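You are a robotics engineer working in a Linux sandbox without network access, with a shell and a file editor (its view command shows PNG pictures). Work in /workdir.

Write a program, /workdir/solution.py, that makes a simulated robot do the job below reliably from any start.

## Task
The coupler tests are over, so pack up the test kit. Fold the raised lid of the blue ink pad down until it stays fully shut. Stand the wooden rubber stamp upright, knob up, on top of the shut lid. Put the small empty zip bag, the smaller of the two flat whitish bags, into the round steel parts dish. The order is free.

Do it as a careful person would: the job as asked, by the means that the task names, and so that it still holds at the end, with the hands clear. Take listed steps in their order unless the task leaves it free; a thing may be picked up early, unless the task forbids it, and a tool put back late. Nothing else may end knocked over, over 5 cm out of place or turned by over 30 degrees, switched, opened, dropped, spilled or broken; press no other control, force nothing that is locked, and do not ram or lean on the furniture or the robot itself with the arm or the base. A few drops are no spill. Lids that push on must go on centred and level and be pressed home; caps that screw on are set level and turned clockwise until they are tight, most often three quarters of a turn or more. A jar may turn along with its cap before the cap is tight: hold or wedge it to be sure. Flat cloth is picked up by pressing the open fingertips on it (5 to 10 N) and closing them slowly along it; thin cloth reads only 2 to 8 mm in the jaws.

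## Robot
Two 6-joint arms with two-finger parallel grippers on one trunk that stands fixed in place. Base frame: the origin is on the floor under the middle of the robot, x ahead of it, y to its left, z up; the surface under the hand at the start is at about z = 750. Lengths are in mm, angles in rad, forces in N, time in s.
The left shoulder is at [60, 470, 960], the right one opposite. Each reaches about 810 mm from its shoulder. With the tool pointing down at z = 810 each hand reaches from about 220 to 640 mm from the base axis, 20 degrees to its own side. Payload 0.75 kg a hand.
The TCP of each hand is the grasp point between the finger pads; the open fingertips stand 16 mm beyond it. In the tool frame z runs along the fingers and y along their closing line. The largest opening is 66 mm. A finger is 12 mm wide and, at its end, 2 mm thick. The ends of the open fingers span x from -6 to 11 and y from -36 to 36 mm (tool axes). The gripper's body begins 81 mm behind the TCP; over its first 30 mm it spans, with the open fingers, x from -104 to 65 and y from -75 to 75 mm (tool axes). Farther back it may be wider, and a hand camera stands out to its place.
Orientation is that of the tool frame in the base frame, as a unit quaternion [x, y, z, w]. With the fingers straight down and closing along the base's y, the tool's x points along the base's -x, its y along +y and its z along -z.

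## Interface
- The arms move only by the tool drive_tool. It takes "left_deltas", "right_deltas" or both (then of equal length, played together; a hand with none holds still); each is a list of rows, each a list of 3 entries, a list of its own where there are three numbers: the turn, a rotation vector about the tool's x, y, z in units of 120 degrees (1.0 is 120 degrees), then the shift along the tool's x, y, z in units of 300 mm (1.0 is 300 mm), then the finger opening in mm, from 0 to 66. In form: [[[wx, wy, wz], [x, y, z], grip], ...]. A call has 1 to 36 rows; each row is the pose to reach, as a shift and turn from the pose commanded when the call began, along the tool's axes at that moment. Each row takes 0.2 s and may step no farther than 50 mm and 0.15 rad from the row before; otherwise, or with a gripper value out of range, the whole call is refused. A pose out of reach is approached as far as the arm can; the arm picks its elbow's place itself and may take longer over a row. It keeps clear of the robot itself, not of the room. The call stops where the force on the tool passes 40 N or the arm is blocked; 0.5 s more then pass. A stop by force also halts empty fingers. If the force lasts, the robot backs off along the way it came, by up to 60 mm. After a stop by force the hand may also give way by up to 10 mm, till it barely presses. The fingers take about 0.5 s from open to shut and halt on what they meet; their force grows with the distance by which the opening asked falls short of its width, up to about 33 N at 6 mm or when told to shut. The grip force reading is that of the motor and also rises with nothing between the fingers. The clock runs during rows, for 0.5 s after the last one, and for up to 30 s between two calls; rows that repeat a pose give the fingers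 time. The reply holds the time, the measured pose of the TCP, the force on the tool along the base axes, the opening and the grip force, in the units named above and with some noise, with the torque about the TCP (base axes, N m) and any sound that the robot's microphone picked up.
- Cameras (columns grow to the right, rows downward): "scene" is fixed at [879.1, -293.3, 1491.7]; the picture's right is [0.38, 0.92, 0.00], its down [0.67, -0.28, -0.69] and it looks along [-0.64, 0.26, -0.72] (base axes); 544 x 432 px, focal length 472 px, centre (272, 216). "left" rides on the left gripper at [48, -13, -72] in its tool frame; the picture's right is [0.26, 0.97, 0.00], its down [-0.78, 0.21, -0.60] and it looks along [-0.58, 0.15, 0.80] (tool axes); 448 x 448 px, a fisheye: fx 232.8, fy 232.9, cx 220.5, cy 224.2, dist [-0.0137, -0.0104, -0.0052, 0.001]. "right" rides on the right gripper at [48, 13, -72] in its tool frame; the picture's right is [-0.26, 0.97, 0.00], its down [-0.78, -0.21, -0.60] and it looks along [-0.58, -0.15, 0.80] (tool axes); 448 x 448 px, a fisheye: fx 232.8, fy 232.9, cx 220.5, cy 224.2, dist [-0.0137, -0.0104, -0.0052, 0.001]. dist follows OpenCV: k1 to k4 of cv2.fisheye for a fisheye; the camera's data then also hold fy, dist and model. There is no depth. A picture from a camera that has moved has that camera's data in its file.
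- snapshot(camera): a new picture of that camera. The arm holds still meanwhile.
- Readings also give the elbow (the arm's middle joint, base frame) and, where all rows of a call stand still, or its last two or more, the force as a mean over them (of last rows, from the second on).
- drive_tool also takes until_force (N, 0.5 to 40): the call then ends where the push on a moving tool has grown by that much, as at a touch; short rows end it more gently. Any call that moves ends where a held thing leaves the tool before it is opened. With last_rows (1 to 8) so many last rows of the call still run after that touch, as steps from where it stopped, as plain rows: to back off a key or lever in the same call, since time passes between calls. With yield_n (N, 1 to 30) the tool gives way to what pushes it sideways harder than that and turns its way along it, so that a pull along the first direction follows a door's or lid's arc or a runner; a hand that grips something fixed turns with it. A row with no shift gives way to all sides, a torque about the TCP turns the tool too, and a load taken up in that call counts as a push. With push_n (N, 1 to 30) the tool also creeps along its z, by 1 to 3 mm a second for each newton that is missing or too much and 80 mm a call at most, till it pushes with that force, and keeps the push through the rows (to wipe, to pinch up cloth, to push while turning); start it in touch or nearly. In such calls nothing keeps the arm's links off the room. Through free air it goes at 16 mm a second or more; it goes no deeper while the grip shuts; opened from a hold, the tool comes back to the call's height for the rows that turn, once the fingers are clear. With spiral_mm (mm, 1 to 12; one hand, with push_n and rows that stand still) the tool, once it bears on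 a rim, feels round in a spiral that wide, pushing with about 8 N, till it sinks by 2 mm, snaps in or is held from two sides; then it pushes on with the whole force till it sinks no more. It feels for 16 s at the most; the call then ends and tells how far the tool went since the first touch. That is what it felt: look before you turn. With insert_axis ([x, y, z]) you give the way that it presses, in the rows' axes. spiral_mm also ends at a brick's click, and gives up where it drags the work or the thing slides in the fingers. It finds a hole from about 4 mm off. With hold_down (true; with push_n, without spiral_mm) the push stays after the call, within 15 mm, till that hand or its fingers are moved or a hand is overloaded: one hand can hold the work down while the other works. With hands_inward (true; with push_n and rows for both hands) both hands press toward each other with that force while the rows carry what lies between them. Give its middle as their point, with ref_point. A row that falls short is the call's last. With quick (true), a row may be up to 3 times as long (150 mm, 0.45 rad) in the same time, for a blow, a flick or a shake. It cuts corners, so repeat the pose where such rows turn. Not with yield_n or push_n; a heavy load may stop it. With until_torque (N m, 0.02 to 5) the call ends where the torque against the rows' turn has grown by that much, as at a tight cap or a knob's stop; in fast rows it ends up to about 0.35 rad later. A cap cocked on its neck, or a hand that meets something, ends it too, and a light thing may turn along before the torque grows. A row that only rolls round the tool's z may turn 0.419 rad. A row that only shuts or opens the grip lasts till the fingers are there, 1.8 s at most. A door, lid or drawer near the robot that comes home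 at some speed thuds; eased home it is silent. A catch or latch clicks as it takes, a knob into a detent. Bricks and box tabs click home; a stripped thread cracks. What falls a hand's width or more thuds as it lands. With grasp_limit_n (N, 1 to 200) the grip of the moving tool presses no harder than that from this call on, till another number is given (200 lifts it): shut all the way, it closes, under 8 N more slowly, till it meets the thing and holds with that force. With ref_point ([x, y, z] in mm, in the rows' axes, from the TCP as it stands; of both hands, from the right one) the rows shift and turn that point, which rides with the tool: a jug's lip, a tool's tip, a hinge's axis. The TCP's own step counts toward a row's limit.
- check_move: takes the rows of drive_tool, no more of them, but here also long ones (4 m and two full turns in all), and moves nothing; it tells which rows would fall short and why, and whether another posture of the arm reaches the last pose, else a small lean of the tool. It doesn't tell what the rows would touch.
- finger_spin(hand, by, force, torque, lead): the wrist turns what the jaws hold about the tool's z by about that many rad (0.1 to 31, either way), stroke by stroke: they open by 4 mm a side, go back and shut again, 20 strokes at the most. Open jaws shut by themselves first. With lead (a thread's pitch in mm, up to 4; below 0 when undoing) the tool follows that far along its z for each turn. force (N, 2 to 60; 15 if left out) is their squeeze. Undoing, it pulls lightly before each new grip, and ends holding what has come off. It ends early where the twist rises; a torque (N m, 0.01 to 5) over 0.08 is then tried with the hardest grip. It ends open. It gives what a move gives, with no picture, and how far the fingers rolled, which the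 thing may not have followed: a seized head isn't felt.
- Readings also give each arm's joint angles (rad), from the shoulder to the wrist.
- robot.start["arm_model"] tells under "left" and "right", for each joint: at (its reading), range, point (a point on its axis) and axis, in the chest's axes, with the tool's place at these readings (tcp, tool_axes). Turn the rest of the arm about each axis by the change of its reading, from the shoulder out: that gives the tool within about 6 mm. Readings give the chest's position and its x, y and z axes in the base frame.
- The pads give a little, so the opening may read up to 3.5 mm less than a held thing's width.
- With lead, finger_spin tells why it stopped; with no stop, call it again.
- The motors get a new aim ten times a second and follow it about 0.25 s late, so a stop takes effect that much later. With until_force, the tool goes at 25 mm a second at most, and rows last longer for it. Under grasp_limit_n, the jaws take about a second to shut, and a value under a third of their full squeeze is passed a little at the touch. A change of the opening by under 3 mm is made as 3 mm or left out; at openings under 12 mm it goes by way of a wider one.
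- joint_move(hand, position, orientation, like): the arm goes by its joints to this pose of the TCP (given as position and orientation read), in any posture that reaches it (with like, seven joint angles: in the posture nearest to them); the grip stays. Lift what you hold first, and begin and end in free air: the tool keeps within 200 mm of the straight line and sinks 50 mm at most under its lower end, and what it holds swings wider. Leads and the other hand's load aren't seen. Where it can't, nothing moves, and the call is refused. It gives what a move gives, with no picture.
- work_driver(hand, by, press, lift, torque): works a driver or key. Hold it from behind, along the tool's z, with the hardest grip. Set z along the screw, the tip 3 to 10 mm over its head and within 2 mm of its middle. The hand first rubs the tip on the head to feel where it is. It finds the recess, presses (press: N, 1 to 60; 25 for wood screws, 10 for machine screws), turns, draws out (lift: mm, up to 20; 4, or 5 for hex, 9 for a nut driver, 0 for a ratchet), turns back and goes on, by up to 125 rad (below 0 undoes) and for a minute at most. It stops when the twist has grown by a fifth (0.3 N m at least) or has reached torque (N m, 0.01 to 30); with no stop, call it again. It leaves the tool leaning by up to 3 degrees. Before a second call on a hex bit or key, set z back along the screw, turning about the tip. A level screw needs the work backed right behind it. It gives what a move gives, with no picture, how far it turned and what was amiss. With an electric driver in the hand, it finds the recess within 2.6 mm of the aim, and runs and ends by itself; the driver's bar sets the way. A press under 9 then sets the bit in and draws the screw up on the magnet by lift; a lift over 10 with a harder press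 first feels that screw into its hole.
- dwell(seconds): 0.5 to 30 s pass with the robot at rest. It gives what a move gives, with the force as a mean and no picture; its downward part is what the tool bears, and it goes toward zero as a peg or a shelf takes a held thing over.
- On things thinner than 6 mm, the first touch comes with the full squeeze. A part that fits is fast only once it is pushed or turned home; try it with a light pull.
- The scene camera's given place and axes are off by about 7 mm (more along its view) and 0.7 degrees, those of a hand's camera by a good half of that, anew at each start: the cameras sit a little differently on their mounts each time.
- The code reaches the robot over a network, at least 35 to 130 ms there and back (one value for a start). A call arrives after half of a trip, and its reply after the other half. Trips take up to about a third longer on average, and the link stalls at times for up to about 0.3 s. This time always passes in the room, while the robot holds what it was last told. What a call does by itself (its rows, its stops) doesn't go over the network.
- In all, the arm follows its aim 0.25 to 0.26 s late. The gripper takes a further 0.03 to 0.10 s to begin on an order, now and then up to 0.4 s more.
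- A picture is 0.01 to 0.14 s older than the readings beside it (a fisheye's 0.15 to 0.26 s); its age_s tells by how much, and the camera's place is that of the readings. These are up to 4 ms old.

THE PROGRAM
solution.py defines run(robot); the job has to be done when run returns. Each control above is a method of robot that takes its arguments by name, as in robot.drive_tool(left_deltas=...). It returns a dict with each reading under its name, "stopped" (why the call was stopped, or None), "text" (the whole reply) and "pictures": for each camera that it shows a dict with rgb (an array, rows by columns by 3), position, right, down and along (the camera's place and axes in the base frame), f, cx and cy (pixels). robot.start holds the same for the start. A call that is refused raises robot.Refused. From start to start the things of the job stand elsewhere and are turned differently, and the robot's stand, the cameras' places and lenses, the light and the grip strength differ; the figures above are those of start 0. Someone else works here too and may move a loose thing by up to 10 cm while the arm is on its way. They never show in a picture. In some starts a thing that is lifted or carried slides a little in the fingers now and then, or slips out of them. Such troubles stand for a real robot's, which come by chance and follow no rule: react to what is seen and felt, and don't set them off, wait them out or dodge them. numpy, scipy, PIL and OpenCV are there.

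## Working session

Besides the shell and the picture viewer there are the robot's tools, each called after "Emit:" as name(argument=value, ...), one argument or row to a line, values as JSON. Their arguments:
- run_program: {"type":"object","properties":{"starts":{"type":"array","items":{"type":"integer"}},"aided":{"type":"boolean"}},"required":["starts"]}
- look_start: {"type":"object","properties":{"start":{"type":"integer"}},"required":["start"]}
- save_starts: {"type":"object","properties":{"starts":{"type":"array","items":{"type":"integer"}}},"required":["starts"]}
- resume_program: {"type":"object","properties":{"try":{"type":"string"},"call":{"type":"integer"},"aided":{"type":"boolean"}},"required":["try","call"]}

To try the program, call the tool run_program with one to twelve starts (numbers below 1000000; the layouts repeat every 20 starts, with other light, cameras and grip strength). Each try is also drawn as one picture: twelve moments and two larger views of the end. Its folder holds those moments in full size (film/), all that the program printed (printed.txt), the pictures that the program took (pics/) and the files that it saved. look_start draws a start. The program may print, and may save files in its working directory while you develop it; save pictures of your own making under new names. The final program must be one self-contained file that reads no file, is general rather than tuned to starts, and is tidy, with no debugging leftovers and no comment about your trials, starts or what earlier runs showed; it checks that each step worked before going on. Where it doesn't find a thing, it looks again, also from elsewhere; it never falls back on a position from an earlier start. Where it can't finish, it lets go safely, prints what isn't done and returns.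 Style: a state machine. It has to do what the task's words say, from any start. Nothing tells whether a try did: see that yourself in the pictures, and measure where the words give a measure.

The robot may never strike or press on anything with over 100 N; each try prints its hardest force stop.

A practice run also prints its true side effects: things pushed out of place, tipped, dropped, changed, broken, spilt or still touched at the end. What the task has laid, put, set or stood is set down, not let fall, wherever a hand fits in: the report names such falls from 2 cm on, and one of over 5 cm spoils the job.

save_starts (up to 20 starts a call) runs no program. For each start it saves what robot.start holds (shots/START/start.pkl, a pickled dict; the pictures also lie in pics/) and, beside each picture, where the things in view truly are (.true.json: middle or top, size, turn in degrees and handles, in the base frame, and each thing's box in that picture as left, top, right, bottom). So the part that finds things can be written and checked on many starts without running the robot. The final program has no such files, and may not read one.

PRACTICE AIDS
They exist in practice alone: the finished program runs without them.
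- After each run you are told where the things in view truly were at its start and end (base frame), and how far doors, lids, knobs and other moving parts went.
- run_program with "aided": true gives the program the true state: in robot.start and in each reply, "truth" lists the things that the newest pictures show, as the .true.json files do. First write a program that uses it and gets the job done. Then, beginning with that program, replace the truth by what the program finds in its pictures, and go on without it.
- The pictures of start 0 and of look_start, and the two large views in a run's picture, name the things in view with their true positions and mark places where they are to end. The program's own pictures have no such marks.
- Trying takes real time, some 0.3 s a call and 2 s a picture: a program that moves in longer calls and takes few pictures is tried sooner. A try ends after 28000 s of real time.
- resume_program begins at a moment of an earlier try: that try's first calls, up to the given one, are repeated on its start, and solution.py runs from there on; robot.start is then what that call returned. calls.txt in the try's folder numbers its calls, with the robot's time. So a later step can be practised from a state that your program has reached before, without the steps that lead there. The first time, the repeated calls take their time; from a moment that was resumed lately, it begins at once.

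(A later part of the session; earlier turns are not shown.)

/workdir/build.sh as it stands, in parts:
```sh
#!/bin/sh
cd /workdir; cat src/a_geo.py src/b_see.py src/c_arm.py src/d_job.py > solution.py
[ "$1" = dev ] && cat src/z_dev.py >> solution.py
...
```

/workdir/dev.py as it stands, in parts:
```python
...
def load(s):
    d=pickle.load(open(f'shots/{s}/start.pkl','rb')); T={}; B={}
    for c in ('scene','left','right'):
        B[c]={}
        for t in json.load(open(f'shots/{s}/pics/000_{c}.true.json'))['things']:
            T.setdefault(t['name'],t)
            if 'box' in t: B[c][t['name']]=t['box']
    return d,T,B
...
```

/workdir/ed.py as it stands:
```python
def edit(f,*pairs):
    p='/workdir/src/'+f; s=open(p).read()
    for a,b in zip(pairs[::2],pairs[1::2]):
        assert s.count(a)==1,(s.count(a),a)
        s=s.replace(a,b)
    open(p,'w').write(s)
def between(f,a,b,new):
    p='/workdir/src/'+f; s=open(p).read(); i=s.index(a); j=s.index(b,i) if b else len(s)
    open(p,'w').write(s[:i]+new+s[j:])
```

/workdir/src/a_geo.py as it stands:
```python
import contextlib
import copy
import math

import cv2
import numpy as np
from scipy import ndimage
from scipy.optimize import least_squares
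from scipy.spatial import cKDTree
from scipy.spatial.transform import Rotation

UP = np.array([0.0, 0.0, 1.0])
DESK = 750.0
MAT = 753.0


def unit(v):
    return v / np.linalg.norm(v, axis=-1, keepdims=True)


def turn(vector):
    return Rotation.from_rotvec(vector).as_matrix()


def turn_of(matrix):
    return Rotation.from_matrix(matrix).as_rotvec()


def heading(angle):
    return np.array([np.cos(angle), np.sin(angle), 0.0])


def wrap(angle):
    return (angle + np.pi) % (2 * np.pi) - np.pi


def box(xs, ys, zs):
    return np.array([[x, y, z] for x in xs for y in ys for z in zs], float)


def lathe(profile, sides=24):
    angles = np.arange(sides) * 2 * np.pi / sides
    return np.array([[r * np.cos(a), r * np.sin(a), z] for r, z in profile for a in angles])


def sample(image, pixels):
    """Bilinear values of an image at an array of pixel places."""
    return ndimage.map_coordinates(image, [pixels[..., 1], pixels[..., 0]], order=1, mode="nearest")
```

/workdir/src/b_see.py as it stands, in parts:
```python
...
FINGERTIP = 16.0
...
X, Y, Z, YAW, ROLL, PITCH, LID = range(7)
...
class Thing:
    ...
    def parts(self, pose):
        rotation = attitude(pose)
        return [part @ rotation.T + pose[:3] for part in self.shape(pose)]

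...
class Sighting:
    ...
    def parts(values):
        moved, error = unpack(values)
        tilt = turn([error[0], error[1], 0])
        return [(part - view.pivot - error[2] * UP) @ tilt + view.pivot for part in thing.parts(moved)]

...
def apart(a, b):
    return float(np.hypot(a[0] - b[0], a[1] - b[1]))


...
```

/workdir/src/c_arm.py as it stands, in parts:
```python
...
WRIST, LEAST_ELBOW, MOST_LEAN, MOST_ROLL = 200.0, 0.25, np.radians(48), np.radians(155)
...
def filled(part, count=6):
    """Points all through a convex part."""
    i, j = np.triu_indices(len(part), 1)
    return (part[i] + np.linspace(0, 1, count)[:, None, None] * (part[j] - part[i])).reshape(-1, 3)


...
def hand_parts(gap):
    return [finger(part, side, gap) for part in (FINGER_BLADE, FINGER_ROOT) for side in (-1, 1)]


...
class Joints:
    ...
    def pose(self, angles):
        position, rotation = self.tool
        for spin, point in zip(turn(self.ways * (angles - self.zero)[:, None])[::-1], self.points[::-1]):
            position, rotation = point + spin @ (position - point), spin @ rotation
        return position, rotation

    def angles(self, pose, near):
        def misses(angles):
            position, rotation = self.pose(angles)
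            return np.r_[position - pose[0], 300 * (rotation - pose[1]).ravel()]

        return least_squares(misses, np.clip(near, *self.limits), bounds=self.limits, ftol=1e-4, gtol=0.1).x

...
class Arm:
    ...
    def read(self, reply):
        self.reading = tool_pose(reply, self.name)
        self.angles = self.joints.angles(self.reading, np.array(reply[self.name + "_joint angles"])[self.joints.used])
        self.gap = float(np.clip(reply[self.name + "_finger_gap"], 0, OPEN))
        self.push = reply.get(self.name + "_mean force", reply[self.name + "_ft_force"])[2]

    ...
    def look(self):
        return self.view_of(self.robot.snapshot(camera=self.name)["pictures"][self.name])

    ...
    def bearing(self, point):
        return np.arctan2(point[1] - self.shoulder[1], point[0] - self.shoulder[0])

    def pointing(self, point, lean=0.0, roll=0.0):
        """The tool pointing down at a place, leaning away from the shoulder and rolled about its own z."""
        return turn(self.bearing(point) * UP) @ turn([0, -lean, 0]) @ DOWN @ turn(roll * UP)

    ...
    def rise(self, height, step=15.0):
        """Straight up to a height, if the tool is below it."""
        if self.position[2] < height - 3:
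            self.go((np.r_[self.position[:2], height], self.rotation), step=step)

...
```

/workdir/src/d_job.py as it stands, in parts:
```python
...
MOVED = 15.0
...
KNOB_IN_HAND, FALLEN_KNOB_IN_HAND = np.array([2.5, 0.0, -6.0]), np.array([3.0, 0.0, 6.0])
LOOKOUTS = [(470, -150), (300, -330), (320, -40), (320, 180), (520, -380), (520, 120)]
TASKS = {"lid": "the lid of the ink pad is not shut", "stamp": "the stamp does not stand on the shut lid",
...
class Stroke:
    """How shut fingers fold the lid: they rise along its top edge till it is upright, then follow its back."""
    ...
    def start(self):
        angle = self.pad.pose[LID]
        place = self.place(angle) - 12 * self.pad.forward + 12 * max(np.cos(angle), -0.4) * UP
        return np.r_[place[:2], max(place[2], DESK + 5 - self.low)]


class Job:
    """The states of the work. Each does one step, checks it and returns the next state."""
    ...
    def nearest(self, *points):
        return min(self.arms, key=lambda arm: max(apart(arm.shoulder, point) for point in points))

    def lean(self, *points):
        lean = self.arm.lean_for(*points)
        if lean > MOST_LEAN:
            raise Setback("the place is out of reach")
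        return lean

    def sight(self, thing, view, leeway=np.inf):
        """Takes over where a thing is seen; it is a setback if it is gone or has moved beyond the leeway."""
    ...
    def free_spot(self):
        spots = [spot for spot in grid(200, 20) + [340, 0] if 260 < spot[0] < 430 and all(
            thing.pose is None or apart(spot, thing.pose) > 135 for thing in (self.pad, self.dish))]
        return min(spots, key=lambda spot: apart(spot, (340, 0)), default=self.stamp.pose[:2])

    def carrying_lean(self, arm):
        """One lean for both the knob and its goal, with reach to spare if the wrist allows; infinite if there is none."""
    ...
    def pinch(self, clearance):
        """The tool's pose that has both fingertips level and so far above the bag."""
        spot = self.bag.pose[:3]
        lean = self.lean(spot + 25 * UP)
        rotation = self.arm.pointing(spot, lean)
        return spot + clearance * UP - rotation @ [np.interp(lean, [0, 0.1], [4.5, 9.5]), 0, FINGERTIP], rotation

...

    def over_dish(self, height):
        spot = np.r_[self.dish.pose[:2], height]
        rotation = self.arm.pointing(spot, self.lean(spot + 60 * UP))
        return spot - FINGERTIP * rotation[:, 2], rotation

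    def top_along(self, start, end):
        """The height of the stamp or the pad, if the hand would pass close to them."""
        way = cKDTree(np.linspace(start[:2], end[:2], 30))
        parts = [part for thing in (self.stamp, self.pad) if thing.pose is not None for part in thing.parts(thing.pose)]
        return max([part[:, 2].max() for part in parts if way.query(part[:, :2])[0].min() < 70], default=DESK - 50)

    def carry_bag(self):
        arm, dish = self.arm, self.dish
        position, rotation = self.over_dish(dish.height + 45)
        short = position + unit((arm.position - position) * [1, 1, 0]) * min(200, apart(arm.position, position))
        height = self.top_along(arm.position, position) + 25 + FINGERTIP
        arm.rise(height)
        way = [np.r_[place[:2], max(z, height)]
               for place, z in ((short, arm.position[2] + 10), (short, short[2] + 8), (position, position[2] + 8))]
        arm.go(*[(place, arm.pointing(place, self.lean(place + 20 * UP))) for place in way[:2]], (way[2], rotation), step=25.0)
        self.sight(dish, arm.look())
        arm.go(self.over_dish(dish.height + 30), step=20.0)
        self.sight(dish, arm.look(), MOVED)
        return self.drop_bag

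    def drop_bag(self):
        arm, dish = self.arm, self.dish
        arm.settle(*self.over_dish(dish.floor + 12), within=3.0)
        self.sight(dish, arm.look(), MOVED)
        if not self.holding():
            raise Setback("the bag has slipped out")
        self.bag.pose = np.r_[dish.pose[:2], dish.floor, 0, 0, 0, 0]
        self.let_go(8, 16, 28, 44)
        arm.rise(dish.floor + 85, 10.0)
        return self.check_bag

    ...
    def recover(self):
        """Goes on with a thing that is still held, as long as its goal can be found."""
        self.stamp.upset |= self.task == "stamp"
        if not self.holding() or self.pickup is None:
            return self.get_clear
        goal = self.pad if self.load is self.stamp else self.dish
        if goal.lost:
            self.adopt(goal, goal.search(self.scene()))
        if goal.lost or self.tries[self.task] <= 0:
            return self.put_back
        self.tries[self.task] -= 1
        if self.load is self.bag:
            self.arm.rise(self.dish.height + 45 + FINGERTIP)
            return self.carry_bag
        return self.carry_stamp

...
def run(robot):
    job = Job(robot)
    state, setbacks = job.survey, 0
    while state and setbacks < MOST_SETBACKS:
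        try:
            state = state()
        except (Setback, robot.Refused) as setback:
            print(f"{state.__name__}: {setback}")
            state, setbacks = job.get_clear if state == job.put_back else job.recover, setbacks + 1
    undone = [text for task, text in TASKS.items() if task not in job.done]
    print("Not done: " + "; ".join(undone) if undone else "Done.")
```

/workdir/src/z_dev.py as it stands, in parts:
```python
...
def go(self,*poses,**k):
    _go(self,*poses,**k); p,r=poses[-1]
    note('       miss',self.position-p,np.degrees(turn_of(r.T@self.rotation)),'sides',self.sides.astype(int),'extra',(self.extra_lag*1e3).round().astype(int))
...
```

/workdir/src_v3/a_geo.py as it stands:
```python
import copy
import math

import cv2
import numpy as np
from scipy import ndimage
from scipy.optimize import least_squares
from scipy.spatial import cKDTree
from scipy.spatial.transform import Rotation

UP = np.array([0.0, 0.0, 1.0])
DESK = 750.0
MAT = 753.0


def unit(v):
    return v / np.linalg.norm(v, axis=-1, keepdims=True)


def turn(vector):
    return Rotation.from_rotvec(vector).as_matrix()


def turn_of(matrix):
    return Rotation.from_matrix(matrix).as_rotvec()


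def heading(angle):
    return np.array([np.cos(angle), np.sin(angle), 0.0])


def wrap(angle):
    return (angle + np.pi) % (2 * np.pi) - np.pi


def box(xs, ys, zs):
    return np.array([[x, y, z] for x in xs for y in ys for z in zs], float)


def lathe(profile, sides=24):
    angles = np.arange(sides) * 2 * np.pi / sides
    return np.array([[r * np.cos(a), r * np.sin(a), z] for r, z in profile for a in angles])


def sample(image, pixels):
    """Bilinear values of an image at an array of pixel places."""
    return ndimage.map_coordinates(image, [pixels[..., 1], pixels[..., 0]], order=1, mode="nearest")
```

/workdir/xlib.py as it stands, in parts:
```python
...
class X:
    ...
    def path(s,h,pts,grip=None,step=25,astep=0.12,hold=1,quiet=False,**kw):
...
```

```bash
cd /workdir && cat > /tmp/e6.py <<'E'
import sys; sys.path.insert(0,'/workdir')
from ed import *
between('d_job.py','    def over_dish(self, height):','    def top_along(','''    def over_dish(self, height):
        """The tool's pose that has the pinched fold at this height over the middle of the dish."""
        spot = np.r_[self.dish.pose[:2], height]
        rotation = self.arm.pointing(spot, self.lean(spot + 60 * UP))
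        return spot - rotation @ PINCH_IN_HAND, rotation

''')
between('d_job.py','    def carry_bag(self):','    def drop_bag(','''    def carry_bag(self):
        """Carries the bag low over the desk and only just over the rim, so that it could not fall far."""
        arm, dish = self.arm, self.dish
        position, rotation = self.over_dish(dish.height + OVER_RIM)
        short = position + unit((arm.position - position) * [1, 1, 0]) * min(200, apart(arm.position, position))
        height = self.top_along(arm.position, position) + 25 + FINGERTIP
        arm.rise(height)
        way = [np.r_[place[:2], max(z, height)]
               for place, z in ((short, arm.position[2] + 10), (short, short[2] + 8), (position, position[2] + 4))]
        arm.go(*[(place, arm.pointing(place, self.lean(place + 20 * UP))) for place in way[:2]], (way[2], rotation), step=25.0)
        self.sight(dish, arm.look())
        position, rotation = self.over_dish(dish.height + OVER_RIM)
        if np.linalg.norm(position - arm.position) > MOVED:
            arm.go((position, rotation), step=20.0)
            self.sight(dish, arm.look(), MOVED)
        return self.drop_bag

''')
edit('d_job.py','''LOOKOUTS = [''','''PINCH_IN_HAND, OVER_RIM = np.array([9.5, 0.0, FINGERTIP]), 22.0
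LOOKOUTS = [''','self.arm.rise(self.dish.height + 45 + FINGERTIP)','self.arm.rise(self.dish.height + OVER_RIM + FINGERTIP)',
'[np.interp(lean, [0, 0.1], [4.5, 9.5]), 0, FINGERTIP]','(PINCH_IN_HAND - [np.interp(lean, [0, 0.1], [5, 0]), 0, 0])',
'''except (Setback, robot.Refused) as setback:''','''except (Setback, robot.Refused, ValueError) as setback:''')
edit('a_geo.py','import contextlib\n','''"""Packs up the test kit: folds the ink pad's lid shut, stands the stamp on it and puts the zip bag into the dish.

The work is a state machine (Job). Things are found by fitting their outlines to the pictures, first from afar and
then with the hand's camera, which also shows how far the hand's readings are off. A step that fails its check raises
a Setback; the hand then gets clear, looks again and repeats the step, a limited number of times.
Lengths are in mm and angles in rad, in the robot's base frame.
"""

import contextlib
''')
E
python3 /tmp/e6.py; sed -i 's/drop_bag/lay_bag/g' src/d_job.py src/z_dev.py; ./build.sh dev; cat > t47.py <<'E'
exec(open('vis.py').read())
from multiprocessing import Pool
class R: pass
def one(seed):
    rng=np.random.default_rng(seed); r=R(); r.start=pickle.load(open('shots/0/start.pkl','rb')); j=Job(r)
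    while 1:
        p=np.r_[rng.uniform(235,450),rng.uniform(-130,260),DESK,rng.uniform(-np.pi,np.pi),0,0,np.radians(110.5)]
        s=np.r_[rng.uniform(245,450),rng.uniform(-240,40),814,rng.uniform(0,np.pi),0,0,0]
        d=np.r_[rng.uniform(260,410),rng.uniform(-480,-190),791,0,0,0,0]
        j.pad.pose,j.stamp.pose,j.dish.pose=p,s,d
        P,S=(np.vstack([filled(x,5) for x in t.parts(t.pose)]) for t in(j.pad,j.stamp))
        if cKDTree(P[:,:2]).query(S[:,:2])[0].min()>18 and min(apart(q,d) for q in np.vstack([P,S])[::7])>100 and P[:,0].min()>195: break
    a=j.nearest(p); st=Stroke(a,j.pad,j.stamp,j.dish); out=[]
    places=[st.start()+50*UP,st.start()]+[st.place(x) for x in np.radians([110,100,90,60,30,0])]
    q=np.array([a.bearing(p),.2,1.6,0,1.2,Rotation.from_matrix(a.pointing(p).T@st.rotation).as_euler('XYZ')[2]]); miss=0; bend=9
    for x in places: q=a.joints.angles((x,st.rotation),q); miss=max(miss,np.linalg.norm(a.joints.pose(q)[0]-x)); bend=min(bend,q[4])
    hand=np.vstack([filled(x,6) for x in hand_parts(0)])@st.rotation.T
    room=min(cKDTree(S).query(hand+x)[0].min() for x in places); front=min((hand+x)[hand[:,2]+x[2]<815,0].min(initial=999) for x in places)
    if miss>1 or bend<.3 or room<6 or front<185: out.append(f'stroke miss {miss:.0f} bend {bend:.2f} room {room:.0f} front {front:.0f} shift {st.shift}')
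    j.pad.shut=True; j.pad.pose[LID]=0; a=j.nearest(s,p); l=j.carrying_lean(a)
    if l>MOST_LEAN:
        j.relay=j.free_spot(); a=j.nearest(s); l=j.carrying_lean(a); spot=j.relay; j.stamp.pose=np.r_[spot,814,0,0,0,0]; j.relay=None; l2=j.carrying_lean(j.nearest(spot,p))
        out.append(f'relay {spot} {np.degrees(l):.0f} {np.degrees(l2):.0f}' if max(l,l2)>.5 else 'relay')
    return seed,p[:2].round(),int(np.degrees(p[3])),s[:2].round(),out
if __name__=='__main__':
    res=Pool(2).map(one,range(300)); print(sum('relay' in r[4] for r in res),'plain relays')
    for r in res:
        if [o for o in r[4] if o!='relay']: print(*r)
E
python3 t47.py
```

```text
1520 solution.py
Still running in the background as job /tmp/bash_jobs.1000/4612a594150e (pid 6804).
```

```bash
cd /workdir; ls; cat /tmp/bash_jobs.1000/4612a594150e/stdout | tail -20; cat /tmp/bash_jobs.1000/4612a594150e/rc; ps aux | grep python | head
```

```text
G.pkl
__pycache__
build.sh
dev.py
ed.py
mont.py
pcore.py
pics
probe_head.py
res.py
rp.py
runs
sh.sh
shots
solution.py
src
src_v1
src_v2
src_v3
start0
summ.py
t1.py
t10.py
t11.py
t12.py
t13.py
t14.py
t15.py
t16.py
t17.py
t18.py
t19.py
t2.py
t20.py
t21.py
t22.py
t23.py
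t24.py
t3.py
t30.py
t31.py
t32.py
t33.py
t4.py
t40.py
t41.py
t42.py
t43.py
t44.py
t45.py
t46.py
t47.py
t5.py
t6.py
t7.py
t8.py
t9.py
tiles.py
tr.py
vis.py
xlib.py
1520 solution.py
agent     6847  0.0  0.0   4320  2680 ?        S    13:53   0:00 grep pythoncat: /tmp/bash_jobs.1000/4612a594150e/rc: No such file or directory
```

```bash
cd /workdir; cat build.sh; wc -l src/*.py; cat src/a_geo.py
```

```text
#!/bin/sh
cd /workdir; cat src/a_geo.py src/b_see.py src/c_arm.py src/d_job.py > solution.py
[ "$1" = dev ] && cat src/z_dev.py >> solution.py
[ -n "$2" ] && echo "FAULT='$2'" >> solution.py && cat src/zz_fault.py >> solution.py
python3 -c "import solution" && wc -l solution.py
   56 src/a_geo.py
  597 src/b_see.py
  245 src/c_arm.py
  544 src/d_job.py
   78 src/z_dev.py
   26 src/zz_fault.py
 1546 total
"""Packs up the test kit: folds the ink pad's lid shut, stands the stamp on it and puts the zip bag into the dish.

The work is a state machine (Job). Things are found by fitting their outlines to the pictures, first from afar and
then with the hand's camera, which also shows how far the hand's readings are off. A step that fails its check raises
a Setback; the hand then gets clear, looks again and repeats the step, a limited number of times.
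Lengths are in mm and angles in rad, in the robot's base frame.
"""

import contextlib
import copy
import math

import cv2
import numpy as np
from scipy import ndimage
from scipy.optimize import least_squares
from scipy.spatial import cKDTree
from scipy.spatial.transform import Rotation

UP = np.array([0.0, 0.0, 1.0])
DESK = 750.0
MAT = 753.0


def unit(v):
    return v / np.linalg.norm(v, axis=-1, keepdims=True)


def turn(vector):
    return Rotation.from_rotvec(vector).as_matrix()


def turn_of(matrix):
    return Rotation.from_matrix(matrix).as_rotvec()


def heading(angle):
    return np.array([np.cos(angle), np.sin(angle), 0.0])


def wrap(angle):
    return (angle + np.pi) % (2 * np.pi) - np.pi


def box(xs, ys, zs):
    return np.array([[x, y, z] for x in xs for y in ys for z in zs], float)


def lathe(profile, sides=24):
    angles = np.arange(sides) * 2 * np.pi / sides
    return np.array([[r * np.cos(a), r * np.sin(a), z] for r, z in profile for a in angles])


def sample(image, pixels):
    """Bilinear values of an image at an array of pixel places."""
    return ndimage.map_coordinates(image, [pixels[..., 1], pixels[..., 0]], order=1, mode="nearest")
```

```bash
cd /workdir; kill -- -$(cat /tmp/bash_jobs.1000/4612a594150e/pid); cat t47.py; cat src/d_job.py
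```

```text
exec(open('vis.py').read())
from multiprocessing import Pool
class R: pass
def one(seed):
    rng=np.random.default_rng(seed); r=R(); r.start=pickle.load(open('shots/0/start.pkl','rb')); j=Job(r)
    while 1:
        p=np.r_[rng.uniform(235,450),rng.uniform(-130,260),DESK,rng.uniform(-np.pi,np.pi),0,0,np.radians(110.5)]
        s=np.r_[rng.uniform(245,450),rng.uniform(-240,40),814,rng.uniform(0,np.pi),0,0,0]
        d=np.r_[rng.uniform(260,410),rng.uniform(-480,-190),791,0,0,0,0]
        j.pad.pose,j.stamp.pose,j.dish.pose=p,s,d
        P,S=(np.vstack([filled(x,5) for x in t.parts(t.pose)]) for t in(j.pad,j.stamp))
        if cKDTree(P[:,:2]).query(S[:,:2])[0].min()>18 and min(apart(q,d) for q in np.vstack([P,S])[::7])>100 and P[:,0].min()>195: break
    a=j.nearest(p); st=Stroke(a,j.pad,j.stamp,j.dish); out=[]
    places=[st.start()+50*UP,st.start()]+[st.place(x) for x in np.radians([110,100,90,60,30,0])]
    q=np.array([a.bearing(p),.2,1.6,0,1.2,Rotation.from_matrix(a.pointing(p).T@st.rotation).as_euler('XYZ')[2]]); miss=0; bend=9
    for x in places: q=a.joints.angles((x,st.rotation),q); miss=max(miss,np.linalg.norm(a.joints.pose(q)[0]-x)); bend=min(bend,q[4])
    hand=np.vstack([filled(x,6) for x in hand_parts(0)])@st.rotation.T
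    room=min(cKDTree(S).query(hand+x)[0].min() for x in places); front=min((hand+x)[hand[:,2]+x[2]<815,0].min(initial=999) for x in places)
    if miss>1 or bend<.3 or room<6 or front<185: out.append(f'stroke miss {miss:.0f} bend {bend:.2f} room {room:.0f} front {front:.0f} shift {st.shift}')
    j.pad.shut=True; j.pad.pose[LID]=0; a=j.nearest(s,p); l=j.carrying_lean(a)
    if l>MOST_LEAN:
        j.relay=j.free_spot(); a=j.nearest(s); l=j.carrying_lean(a); spot=j.relay; j.stamp.pose=np.r_[spot,814,0,0,0,0]; j.relay=None; l2=j.carrying_lean(j.nearest(spot,p))
        out.append(f'relay {spot} {np.degrees(l):.0f} {np.degrees(l2):.0f}' if max(l,l2)>.5 else 'relay')
    return seed,p[:2].round(),int(np.degrees(p[3])),s[:2].round(),out
if __name__=='__main__':
    res=Pool(2).map(one,range(300)); print(sum('relay' in r[4] for r in res),'plain relays')
    for r in res:
        if [o for o in r[4] if o!='relay']: print(*r)


# ---------------------------------------------------------------- the job

SHUT = np.radians(7)
MOVED = 15.0
TRIES, MOST_SETBACKS = 7, 40
KNOB_IN_HAND, FALLEN_KNOB_IN_HAND = np.array([2.5, 0.0, -6.0]), np.array([3.0, 0.0, 6.0])
PINCH_IN_HAND, OVER_RIM = np.array([9.5, 0.0, FINGERTIP]), 22.0
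LOOKOUTS = [(470, -150), (300, -330), (320, -40), (320, 180), (520, -380), (520, 120)]
TASKS = {"lid": "the lid of the ink pad is not shut", "stamp": "the stamp does not stand on the shut lid",
         "bag": "the zip bag is not in the dish"}


class Stroke:
    """How shut fingers fold the lid: they rise along its top edge till it is upright, then follow its back."""

    radius = 55.0

    def __init__(self, arm, pad, stamp, dish):
        self.pad = pad
        pivot, forward = pad.pivot, pad.forward
        lean = min(arm.lean_for(pivot - 55 * forward + 100 * UP, pivot + 60 * forward + 30 * UP), MOST_LEAN)
        self.rotation = arm.pointing(pivot, lean, arm.roll_for(pivot, forward))
        self.blades = np.vstack([filled(part, 12) for part in hand_parts(0)[:2]]) @ self.rotation.T
        self.low = self.blades[:, 2].min()
        others = [part for thing in (stamp, dish) if thing.pose is not None for part in thing.parts(thing.pose)]
        obstacles = cKDTree(np.vstack([filled(part, 4) for part in others] or [np.zeros(3)]))
        hand = np.vstack([filled(part, 5) for part in hand_parts(0)]) @ self.rotation.T

        def merit(shift):
            self.shift = shift
            places = [self.start(), self.place(np.pi / 2), self.place(np.pi / 4), self.place(0)]
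            room = min(min(obstacles.query(hand + place)[0].min(), place[0] - BODY_FRONT) for place in places)
            return min(room, 22) - 0.2 * abs(shift)

        self.shift = max(np.arange(-42, 43, 6), key=merit)

    def place(self, angle):
        """Where the TCP is when the fingers touch the lid at this angle."""
        forward, raised = self.pad.forward, angle > np.pi / 2
        radius = self.pad.lid_length if raised else self.radius
        ahead, height = radius * np.cos(angle) - 8 * np.sin(angle), radius * np.sin(angle) + 8 * np.cos(angle)
        depth = min(np.interp(np.degrees(angle), [90, 110], [16, 26]), height + 3) * raised
        front = (self.blades[self.blades[:, 2] < self.low + depth + 0.5] @ forward).max()
        return (self.pad.pivot + (ahead - front) * forward + (height - depth - self.low) * UP
                + self.shift * np.cross(UP, forward))

    def start(self):
        angle = self.pad.pose[LID]
        place = self.place(angle) - 12 * self.pad.forward + 12 * max(np.cos(angle), -0.4) * UP
        return np.r_[place[:2], max(place[2], DESK + 5 - self.low)]


class Job:
    """The states of the work. Each does one step, checks it and returns the next state."""

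    def __init__(self, robot):
        self.robot = robot
        self.left, self.right = Arm(robot, "left"), Arm(robot, "right")
        self.arms, self.arm = (self.left, self.right), self.right
        self.pad, self.dish, self.bag = Pad(), Dish(), Bag()
        self.stamp = Stamp(self.pad)
        self.task, self.done, self.tries = None, set(), dict.fromkeys(TASKS, TRIES)
        self.load = self.hold = self.pickup = self.stroke = self.relay = None
        self.reviewed, self.missed = False, set()

    # ------------------------------------------------------------ helpers

    def take(self, arm):
        """Makes an arm the working one and gets the other out of its way."""
        for other in self.arms:
            if other is not arm:
                self.arm = other
                other.park()
        self.arm = arm
        return arm

    def nearest(self, *points):
        return min(self.arms, key=lambda arm: max(apart(arm.shoulder, point) for point in points))

    def lean(self, *points):
        lean = self.arm.lean_for(*points)
        if lean > MOST_LEAN:
            raise Setback("the place is out of reach")
        return lean

    def sight(self, thing, view, leeway=np.inf):
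        """Takes over where a thing is seen; it is a setback if it is gone or has moved beyond the leeway."""
        sighting = thing.refind(view)
        if not sighting:
            thing.lost = leeway == np.inf
            raise Setback(f"the {thing.name} is not in sight")
        moved, thing.pose, thing.lost = apart(sighting.pose, thing.pose), sighting.pose, False
        if sighting.doubt is not None and sighting.score > thing.least_score + 0.1:
            self.arm.correct(sighting.error, sighting.doubt)
            view = view.corrected(sighting.error)
            view.doubt = self.arm.doubt
        if moved > leeway:
            raise Setback(f"the {thing.name} has moved")
        return view

    def scene(self):
        return View(self.robot.snapshot(camera="scene")["pictures"]["scene"])

    def adopt(self, thing, sighting):
        """Takes over a sighting from afar; the thing counts as found only if it is a clear one."""
        if sighting:
            thing.pose, thing.lost = sighting.pose, sighting.score < thing.sure_score

    def hover(self, point, height, roll=0.0, grip=None):
        """Brings the working hand to where it looks down at a place from this far off."""
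        lean = min(self.arm.lean_for(point + 0.5 * height * UP), MOST_LEAN)
        self.arm.travel(point - height * self.arm.pointing(point, lean)[:, 2], lean, roll, grip)

    def on_lid(self):
        """Whether the stamp stands upright and well within the shut lid."""
        stamp = self.stamp
        return stamp.axis[2] > 0.98 and stamp.can_rest(stamp.pose) and self.pad.carries(stamp.pose, np.array([28, 18]))

    def holding(self):
        least, most = (16.5, 31.0) if self.load is self.stamp else (0.4, 8.0)
        return self.load is not None and least < self.arm.gap < most

    def let_go(self, *openings):
        self.pickup = None
        self.arm.release(*openings)
        self.load = None

    # ------------------------------------------------------------ finding things and choosing work

    def survey(self):
        pictures = self.robot.start["pictures"]
        views = [View(pictures["scene"])] + [arm.view_of(pictures[arm.name]) for arm in self.arms]
        for thing, count in ((self.pad, 3), (self.stamp, 3), (self.dish, 3), (self.bag, 1)):
            self.adopt(thing, best_of([thing.search(view) for view in views[:count]]))
        return self.choose

    def choose(self):
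        possible = ["lid"] + ["stamp"] * ("lid" in self.done) + ["bag"]
        self.task = next((task for task in possible if task not in self.done and self.tries[task] > 0), None)
        if self.task is None:
            return self.finish if self.reviewed else self.review
        self.tries[self.task] -= 1
        self.reviewed = False
        return self.search

    def search(self):
        """Looks for what the task needs and is lost: from the fixed camera first, then from the lookouts."""
        needs, state = {"lid": ([self.pad], self.reach_lid), "stamp": ([self.stamp, self.pad], self.reach_stamp),
                        "bag": ([self.bag, self.dish], self.reach_bag)}[self.task]
        for thing in needs:
            if thing.lost:
                best, again = None, thing in self.missed
                for view in self.outlooks(thing):
                    best = best_of([best, thing.search(view, thorough=again)])
                    if best and best.score >= thing.sure_score + (0.1 * (view.dist is None) if again else -0.1):
                        break
                self.missed.add(thing)
                if not best:
                    raise Setback(f"the {thing.name} is nowhere to be seen")
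                thing.pose, thing.lost = best.pose, False
        return state

    def outlooks(self, thing):
        self.take(self.right).park()
        yield self.scene()
        for spot in sorted(LOOKOUTS, key=lambda spot: 0 if thing.pose is None else apart(spot, thing.pose)):
            self.take(self.nearest(spot))
            self.hover(np.r_[spot, DESK], 200, grip=OPEN)
            yield self.arm.look()

    # ------------------------------------------------------------ the lid

    def reach_lid(self):
        pad = self.pad
        arm = self.take(self.nearest(pad.pose))
        self.hover(pad.pivot, 160, arm.roll_for(pad.pivot, pad.forward), OPEN)
        before = pad.pose
        view = self.sight(pad, arm.look())
        if apart(pad.pose, before) > 45 or abs(wrap(pad.pose[YAW] - before[YAW])) > 0.5:
            raise Setback("the ink pad has moved")
        if not self.stamp.lost and apart(self.stamp.pose, pad.pose) < 200:
            self.stamp.pose = (self.stamp.refind(view) or self.stamp).pose
        self.stroke = stroke = Stroke(arm, pad, self.stamp, self.dish)
        arm.go((stroke.start() + 50 * UP, stroke.rotation), grip=0)
        self.sight(pad, arm.look(), MOVED)
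        arm.settle(stroke.start(), stroke.rotation, within=3.0)
        self.sight(pad, arm.look(), MOVED / 2)
        return self.fold_lid

    def fold_lid(self):
        arm, pad, stroke = self.arm, self.pad, self.stroke
        angle, checks = pad.pose[LID] + np.radians(4), list(np.radians([102, 84, 60, 35]))
        while angle > np.radians(2):
            arm.nudge(stroke.place(angle), stroke.rotation, step=4.0)
            if checks and angle < checks[0]:
                checks = [check for check in checks if check < angle]
                pad.pose = np.r_[pad.pose[:LID], min(angle, pad.pose[LID])]
                self.sight(pad, arm.look(), MOVED)
                if pad.pose[LID] > angle + np.radians(20):
                    raise Setback("the lid does not follow the fingers")
            angle -= np.radians(4 if angle > np.pi / 2 else 6 if angle > 0.3 else 3)
        return self.press_lid

    def press_lid(self):
        arm, pad = self.arm, self.pad
        height = self.stroke.place(0)[2]
        pressed = arm.touch_down(height - 9, 5.0) and arm.position[2] < height + 6
        pad.pose = np.r_[pad.pose[:LID], 0]
        arm.rise(height + 55, 7.0)
        self.sight(pad, arm.look())
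        if not pressed or pad.pose[LID] > SHUT:
            raise Setback("the lid is not fully shut")
        pad.pose, pad.shut = np.r_[pad.pose[:LID], 0], True
        self.done.add("lid")
        return self.choose

    # ------------------------------------------------------------ the stamp

    def knob_goal(self):
        """Where the knob is to end: over the lid or, on the way to the other hand, over a free spot of the desk."""
        if self.relay is not None:
            return np.r_[self.relay, self.stamp.height]
        return self.pad.pose[:3] + (self.pad.top + self.stamp.foot) * UP

    def free_spot(self):
        spots = [spot for spot in grid(200, 20) + [340, 0] if 260 < spot[0] < 430 and all(
            thing.pose is None or apart(spot, thing.pose) > 135 for thing in (self.pad, self.dish))]
        return min(spots, key=lambda spot: apart(spot, (340, 0)), default=self.stamp.pose[:2])

    def carrying_lean(self, arm):
        """One lean for both the knob and its goal, with reach to spare if the wrist allows; infinite if there is none."""
        knob, goal = self.stamp.pose[:3], self.knob_goal() + 30 * UP
        least = arm.lean_for(knob + 40 * UP, goal)
        if least > MOST_LEAN or min(arm.wrist_bend(place, least) for place in (knob, goal)) < 0.15:
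            return np.inf
        spare = np.clip(arm.lean_for(goal + 40 * heading(arm.bearing(goal))), least, max(least, np.radians(30)))
        return max((lean for lean in np.linspace(least, spare, 5) if arm.wrist_bend(knob, lean) > 0.35), default=least)

    def reach_stamp(self):
        stamp, self.relay = self.stamp, None
        arm = self.nearest(stamp.pose, self.pad.pose)
        if stamp.lying or self.carrying_lean(arm) > MOST_LEAN:
            arm = self.nearest(stamp.pose)
        self.take(arm)
        self.hover(np.r_[stamp.pose[:2], stamp.height], 140 if stamp.upset else 115, grip=OPEN)
        self.sight(stamp, arm.look())
        stamp.upset = False
        if self.on_lid():
            return self.check_stamp
        if stamp.lying and arm.lean_for(stamp.pose[:3]) > self.nearest(stamp.pose).lean_for(stamp.pose[:3]) + 0.1:
            return self.reach_stamp
        if stamp.lying or self.carrying_lean(arm) > MOST_LEAN:
            self.relay = self.free_spot()
        return self.approach_knob

    def grasp(self):
        """The tool's pose that has the knob between the fingers; they close across a stamp that is lying."""
        arm, stamp, knob = self.arm, self.stamp, self.stamp.pose[:3]
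        if stamp.lying:
            way = stamp.axis * np.sign(stamp.axis @ arm.rotation[:, 0])
            rotation = arm.pointing(knob, self.lean(knob + 90 * UP), arm.roll_for(knob, way))
            position = knob - rotation @ FALLEN_KNOB_IN_HAND
            lowest = min((part @ rotation[2]).min() for part in hand_parts(40))
            return np.r_[position[:2], max(position[2], knob[2] - stamp.knob + 3 - lowest)], rotation
        lean = self.carrying_lean(arm)
        rotation = arm.pointing(knob, lean if lean <= MOST_LEAN else self.lean(knob + 40 * UP))
        return knob - rotation @ KNOB_IN_HAND, rotation

    def approach_knob(self):
        arm, stamp = self.arm, self.stamp
        for _ in range(3):
            (position, rotation), before = self.grasp(), stamp.pose
            ready = position - 50 * rotation[:, 2]
            arm.go((np.r_[ready[:2], max(ready[2], arm.position[2] - 15)], rotation), (ready, rotation), step=25.0)
            self.sight(stamp, arm.look(), 2.5 * MOVED)
            if apart(stamp.pose, before) < 10:
                break
        arm.settle(*self.grasp(), within=3.0, grip=48 if stamp.lying else OPEN)
        self.sight(stamp, arm.look(), MOVED)
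        position, rotation = self.grasp()
        if np.linalg.norm(position - arm.position) > 3.5:
            arm.settle(position, rotation, within=3.0)
        self.load, self.pickup = stamp, None
        return self.right_stamp if stamp.lying else self.grip_stamp

    def right_stamp(self):
        """Lifts a lying stamp by the knob with so light a grip that it swings down to hang upright."""
        arm, stamp = self.arm, self.stamp
        arm.set_grip(40)
        arm.set_grip(0, 0, squeeze=1.0)
        if not self.holding():
            raise Setback("the fingers missed the knob")
        knob = (stamp.pose[:3] - arm.position) @ arm.rotation
        arm.rise(arm.position[2] + stamp.foot, 4.0)
        arm.set_grip(0, squeeze=1.0)
        swing = unit(np.cross(stamp.axis, UP)) * (np.arccos(stamp.axis[2]) - 0.2)
        stamp.pose = pose_of(arm.position + arm.rotation @ knob, turn(swing) @ attitude(stamp.pose))
        return self.grip_stamp

    def grip_stamp(self):
        arm, stamp = self.arm, self.stamp
        arm.set_grip(*[36] * (arm.gap > 36), 15)
        if not self.holding():
            raise Setback("the fingers missed the knob")
        offset = (stamp.pose[:3] - arm.position) @ arm.rotation
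        self.hold = offset * [1, 0, 1], arm.rotation.T @ attitude(stamp.pose)
        self.pickup = arm.position, arm.rotation
        arm.rise(arm.position[2] + stamp.height + self.pad.top + 14 - stamp.pose[Z], 8.0)
        return self.carry_stamp

    def look_past_stamp(self):
        """Finds how the stamp sits in the fingers, and gives the picture with the stamp hidden."""
        arm, stamp, block = self.arm, self.stamp, Block()
        view = arm.look()
        knob, rotation = arm.position + arm.rotation @ self.hold[0], arm.rotation @ self.hold[1]
        stamp.pose = pose_of(knob, rotation)
        view.hide(stamp.parts(stamp.pose)[1:], 4)
        guesses = [pose_of(knob, turn(swing * arm.rotation[:, 1]) @ rotation) for swing in (0, -0.15, 0.15, -0.3, 0.3)]
        sighting = best_of([fit(view, block, guess, 1e-4 * LEAST_DOUBT) for guess in guesses], 0.5)
        if sighting:
            stamp.pose = sighting.pose
            self.hold = (stamp.pose[:3] - arm.position) @ arm.rotation, arm.rotation.T @ attitude(stamp.pose)
        view.hide(stamp.parts(stamp.pose), 5)
        return view

    def setting(self, clearance):
        """The tool's pose that has the held stamp upright and so far above its goal."""
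        arm, goal = self.arm, self.knob_goal() + clearance * UP
        rotation = turn((arm.bearing(goal) - arm.bearing(arm.position)) * UP) @ arm.rotation
        rotation = turn(np.cross(rotation @ self.hold[1][:, 2], UP)) @ rotation
        return goal - rotation @ self.hold[0], rotation

    def carry_stamp(self):
        arm = self.arm
        for _ in range(3):
            position, rotation = self.setting(14)
            if not arm.reaches(position, rotation):
                self.relay = self.free_spot()
                position, rotation = self.setting(14)
            way = np.linspace(arm.position, position, 12)
            for thing, top in ((self.pad, DESK + self.pad.top), (self.dish, self.dish.height)):
                if thing.pose is not None and min(apart(place, thing.pose) for place in way) < 115:
                    position[2] = max(position[2], self.setting(top + 14 + self.stamp.foot - self.knob_goal()[2])[0][2])
            arm.rise(position[2] - 3, 8.0)
            arm.go((position + 12 * UP, rotation), step=22.0)
            view = self.look_past_stamp()
            if self.relay is None:
                self.sight(self.pad, view)
            if apart(self.stamp.pose, self.knob_goal()) < 25:
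                return self.set_stamp
        raise Setback("the stamp does not get over its place")

    def set_stamp(self):
        arm = self.arm
        arm.settle(*self.setting(9), within=3.0)
        view = self.look_past_stamp()
        if self.relay is None:
            self.sight(self.pad, view, MOVED)
        position, rotation = self.setting(4)
        arm.nudge(position, rotation, 4.0)
        if not arm.touch_down(position[2] - (15 if self.relay is None else 45), 3.0):
            raise Setback("the stamp meets nothing to stand on")
        self.stamp.pose = np.r_[(arm.position + arm.rotation @ self.hold[0])[:2], self.knob_goal()[2],
                                self.stamp.pose[YAW], 0, 0, 0]
        self.let_go(25, 33, OPEN)
        arm.rise(arm.position[2] + 60, 10.0)
        return self.check_stamp if self.relay is None else self.choose

    def check_stamp(self):
        view = self.sight(self.stamp, self.arm.look())
        view.hide(self.stamp.parts(self.stamp.pose))
        self.sight(self.pad, view)
        if not self.on_lid():
            raise Setback("the stamp does not stand well on the lid")
        self.done.add("stamp")
        return self.choose

    # ------------------------------------------------------------ the bag

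    def pinch(self, clearance):
        """The tool's pose that has both fingertips level and so far above the bag."""
        spot = self.bag.pose[:3]
        lean = self.lean(spot + 25 * UP)
        rotation = self.arm.pointing(spot, lean)
        return spot + clearance * UP - rotation @ (PINCH_IN_HAND - [np.interp(lean, [0, 0.1], [5, 0]), 0, 0]), rotation

    def reach_bag(self):
        bag, arm = self.bag, self.take(self.right)
        self.hover(bag.pose[:3], 145, grip=44 if bag.creased else 36)
        view = self.sight(bag, arm.look())
        if apart(bag.pose, self.dish.pose) < 50:
            return self.check_bag
        levelled = False
        for back, clearance in ((50, 0), (0, 14)):
            position, rotation = self.pinch(clearance)
            if back:
                arm.go((position - back * rotation[:, 2], rotation))
            else:
                arm.settle(position, rotation, within=3.0)
            before, view = view, arm.look()
            error = level(before, view, bag.pose[:3])
            if error is not None:
                arm.correct(error)
                view, levelled = view.corrected(error), True
            self.sight(bag, view, MOVED + 10 * bag.creased)
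        if not levelled:
            raise Setback("the slope of the hand is not known")
        return self.pinch_bag

    def pinch_bag(self):
        arm, bag = self.arm, self.bag
        position, rotation = self.pinch(7)
        arm.settle(position, rotation, within=5.5)
        if not arm.touch_down(position[2] - 19, 6.5):
            raise Setback("the fingers do not meet the desk")
        self.load, self.pickup, bag.creased = bag, (arm.position, arm.rotation), True
        arm.set_grip(30, 20, 12, 0)
        arm.rise(arm.position[2] + 35, 8.0)
        if not self.holding():
            raise Setback("the pinch missed the bag")
        return self.carry_bag

    def over_dish(self, height):
        """The tool's pose that has the pinched fold at this height over the middle of the dish."""
        spot = np.r_[self.dish.pose[:2], height]
        rotation = self.arm.pointing(spot, self.lean(spot + 60 * UP))
        return spot - rotation @ PINCH_IN_HAND, rotation

    def top_along(self, start, end):
        """The height of the stamp or the pad, if the hand would pass close to them."""
        way = cKDTree(np.linspace(start[:2], end[:2], 30))
        parts = [part for thing in (self.stamp, self.pad) if thing.pose is not None for part in thing.parts(thing.pose)]
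        return max([part[:, 2].max() for part in parts if way.query(part[:, :2])[0].min() < 70], default=DESK - 50)

    def carry_bag(self):
        """Carries the bag low over the desk and only just over the rim, so that it could not fall far."""
        arm, dish = self.arm, self.dish
        position, rotation = self.over_dish(dish.height + OVER_RIM)
        short = position + unit((arm.position - position) * [1, 1, 0]) * min(200, apart(arm.position, position))
        height = self.top_along(arm.position, position) + 25 + FINGERTIP
        arm.rise(height)
        way = [np.r_[place[:2], max(z, height)]
               for place, z in ((short, arm.position[2] + 10), (short, short[2] + 8), (position, position[2] + 4))]
        arm.go(*[(place, arm.pointing(place, self.lean(place + 20 * UP))) for place in way[:2]], (way[2], rotation), step=25.0)
        self.sight(dish, arm.look())
        position, rotation = self.over_dish(dish.height + OVER_RIM)
        if np.linalg.norm(position - arm.position) > MOVED:
            arm.go((position, rotation), step=20.0)
            self.sight(dish, arm.look(), MOVED)
        return self.lay_bag

    def lay_bag(self):
        arm, dish = self.arm, self.dish
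        arm.settle(*self.over_dish(dish.floor + 12), within=3.0)
        self.sight(dish, arm.look(), MOVED)
        if not self.holding():
            raise Setback("the bag has slipped out")
        self.bag.pose = np.r_[dish.pose[:2], dish.floor, 0, 0, 0, 0]
        self.let_go(8, 16, 28, 44)
        arm.rise(dish.floor + 85, 10.0)
        return self.check_bag

    def check_bag(self):
        bag, dish = self.bag, self.dish
        for roll in (None, 1.5, -1.5):
            if roll:
                self.hover(np.r_[dish.pose[:2], dish.floor], 110, roll)
            view = self.sight(dish, self.arm.look())
            floor = np.r_[dish.pose[:2], dish.floor]
            sighting = bag.find_stripe(view, floor, 50) or bag.find_flat(view, floor, 10)
            if sighting and apart(sighting.pose, floor) < 50:
                bag.pose = sighting.pose
                self.done.add("bag")
                return self.choose
        bag.lost = True
        raise Setback("the bag is not seen in the dish")

    # ------------------------------------------------------------ setbacks and the end

    def recover(self):
        """Goes on with a thing that is still held, as long as its goal can be found."""
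        self.stamp.upset |= self.task == "stamp"
        if not self.holding() or self.pickup is None:
            return self.get_clear
        goal = self.pad if self.load is self.stamp else self.dish
        if goal.lost:
            self.adopt(goal, goal.search(self.scene()))
        if goal.lost or self.tries[self.task] <= 0:
            return self.put_back
        self.tries[self.task] -= 1
        if self.load is self.bag:
            self.arm.rise(self.dish.height + OVER_RIM + FINGERTIP)
            return self.carry_bag
        return self.carry_stamp

    def put_back(self):
        """Sets the held thing down where it was taken from."""
        arm, (position, rotation) = self.arm, self.pickup
        height = max(arm.position[2], position[2] + 35)
        arm.rise(height)
        arm.go((np.r_[position[:2], height], rotation), (position + 12 * UP, rotation), step=22.0)
        arm.touch_down(position[2] - 20, 3.0)
        return self.get_clear

    def get_clear(self):
        """Opens the fingers if they had a load, which is then looked for below them, and rises."""
        arm, load = self.arm, self.load
        if load is not None:
            load.pose = np.r_[arm.position[:2], load.height, load.pose[YAW], 0, 0, 0]
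            self.let_go(25, 33, 44)
        arm.rise(TRAVEL)
        return self.choose

    def review(self):
        """Sees that the lid and the stamp are still as they were left."""
        self.reviewed = True
        if "stamp" in self.done:
            self.done.remove("stamp")
            self.take(self.nearest(self.pad.pose))
            self.hover(self.stamp.pose[:3], 90, grip=OPEN)
            self.relay = None
            return self.check_stamp
        return self.choose

    def finish(self):
        for arm in self.arms:
            self.arm = arm
            arm.park()
        return None


def run(robot):
    job = Job(robot)
    state, setbacks = job.survey, 0
    while state and setbacks < MOST_SETBACKS:
        try:
            state = state()
        except (Setback, robot.Refused, ValueError) as setback:
            print(f"{state.__name__}: {setback}")
            state, setbacks = job.get_clear if state == job.put_back else job.recover, setbacks + 1
    undone = [text for task, text in TASKS.items() if task not in job.done]
    print("Not done: " + "; ".join(undone) if undone else "Done.")
```

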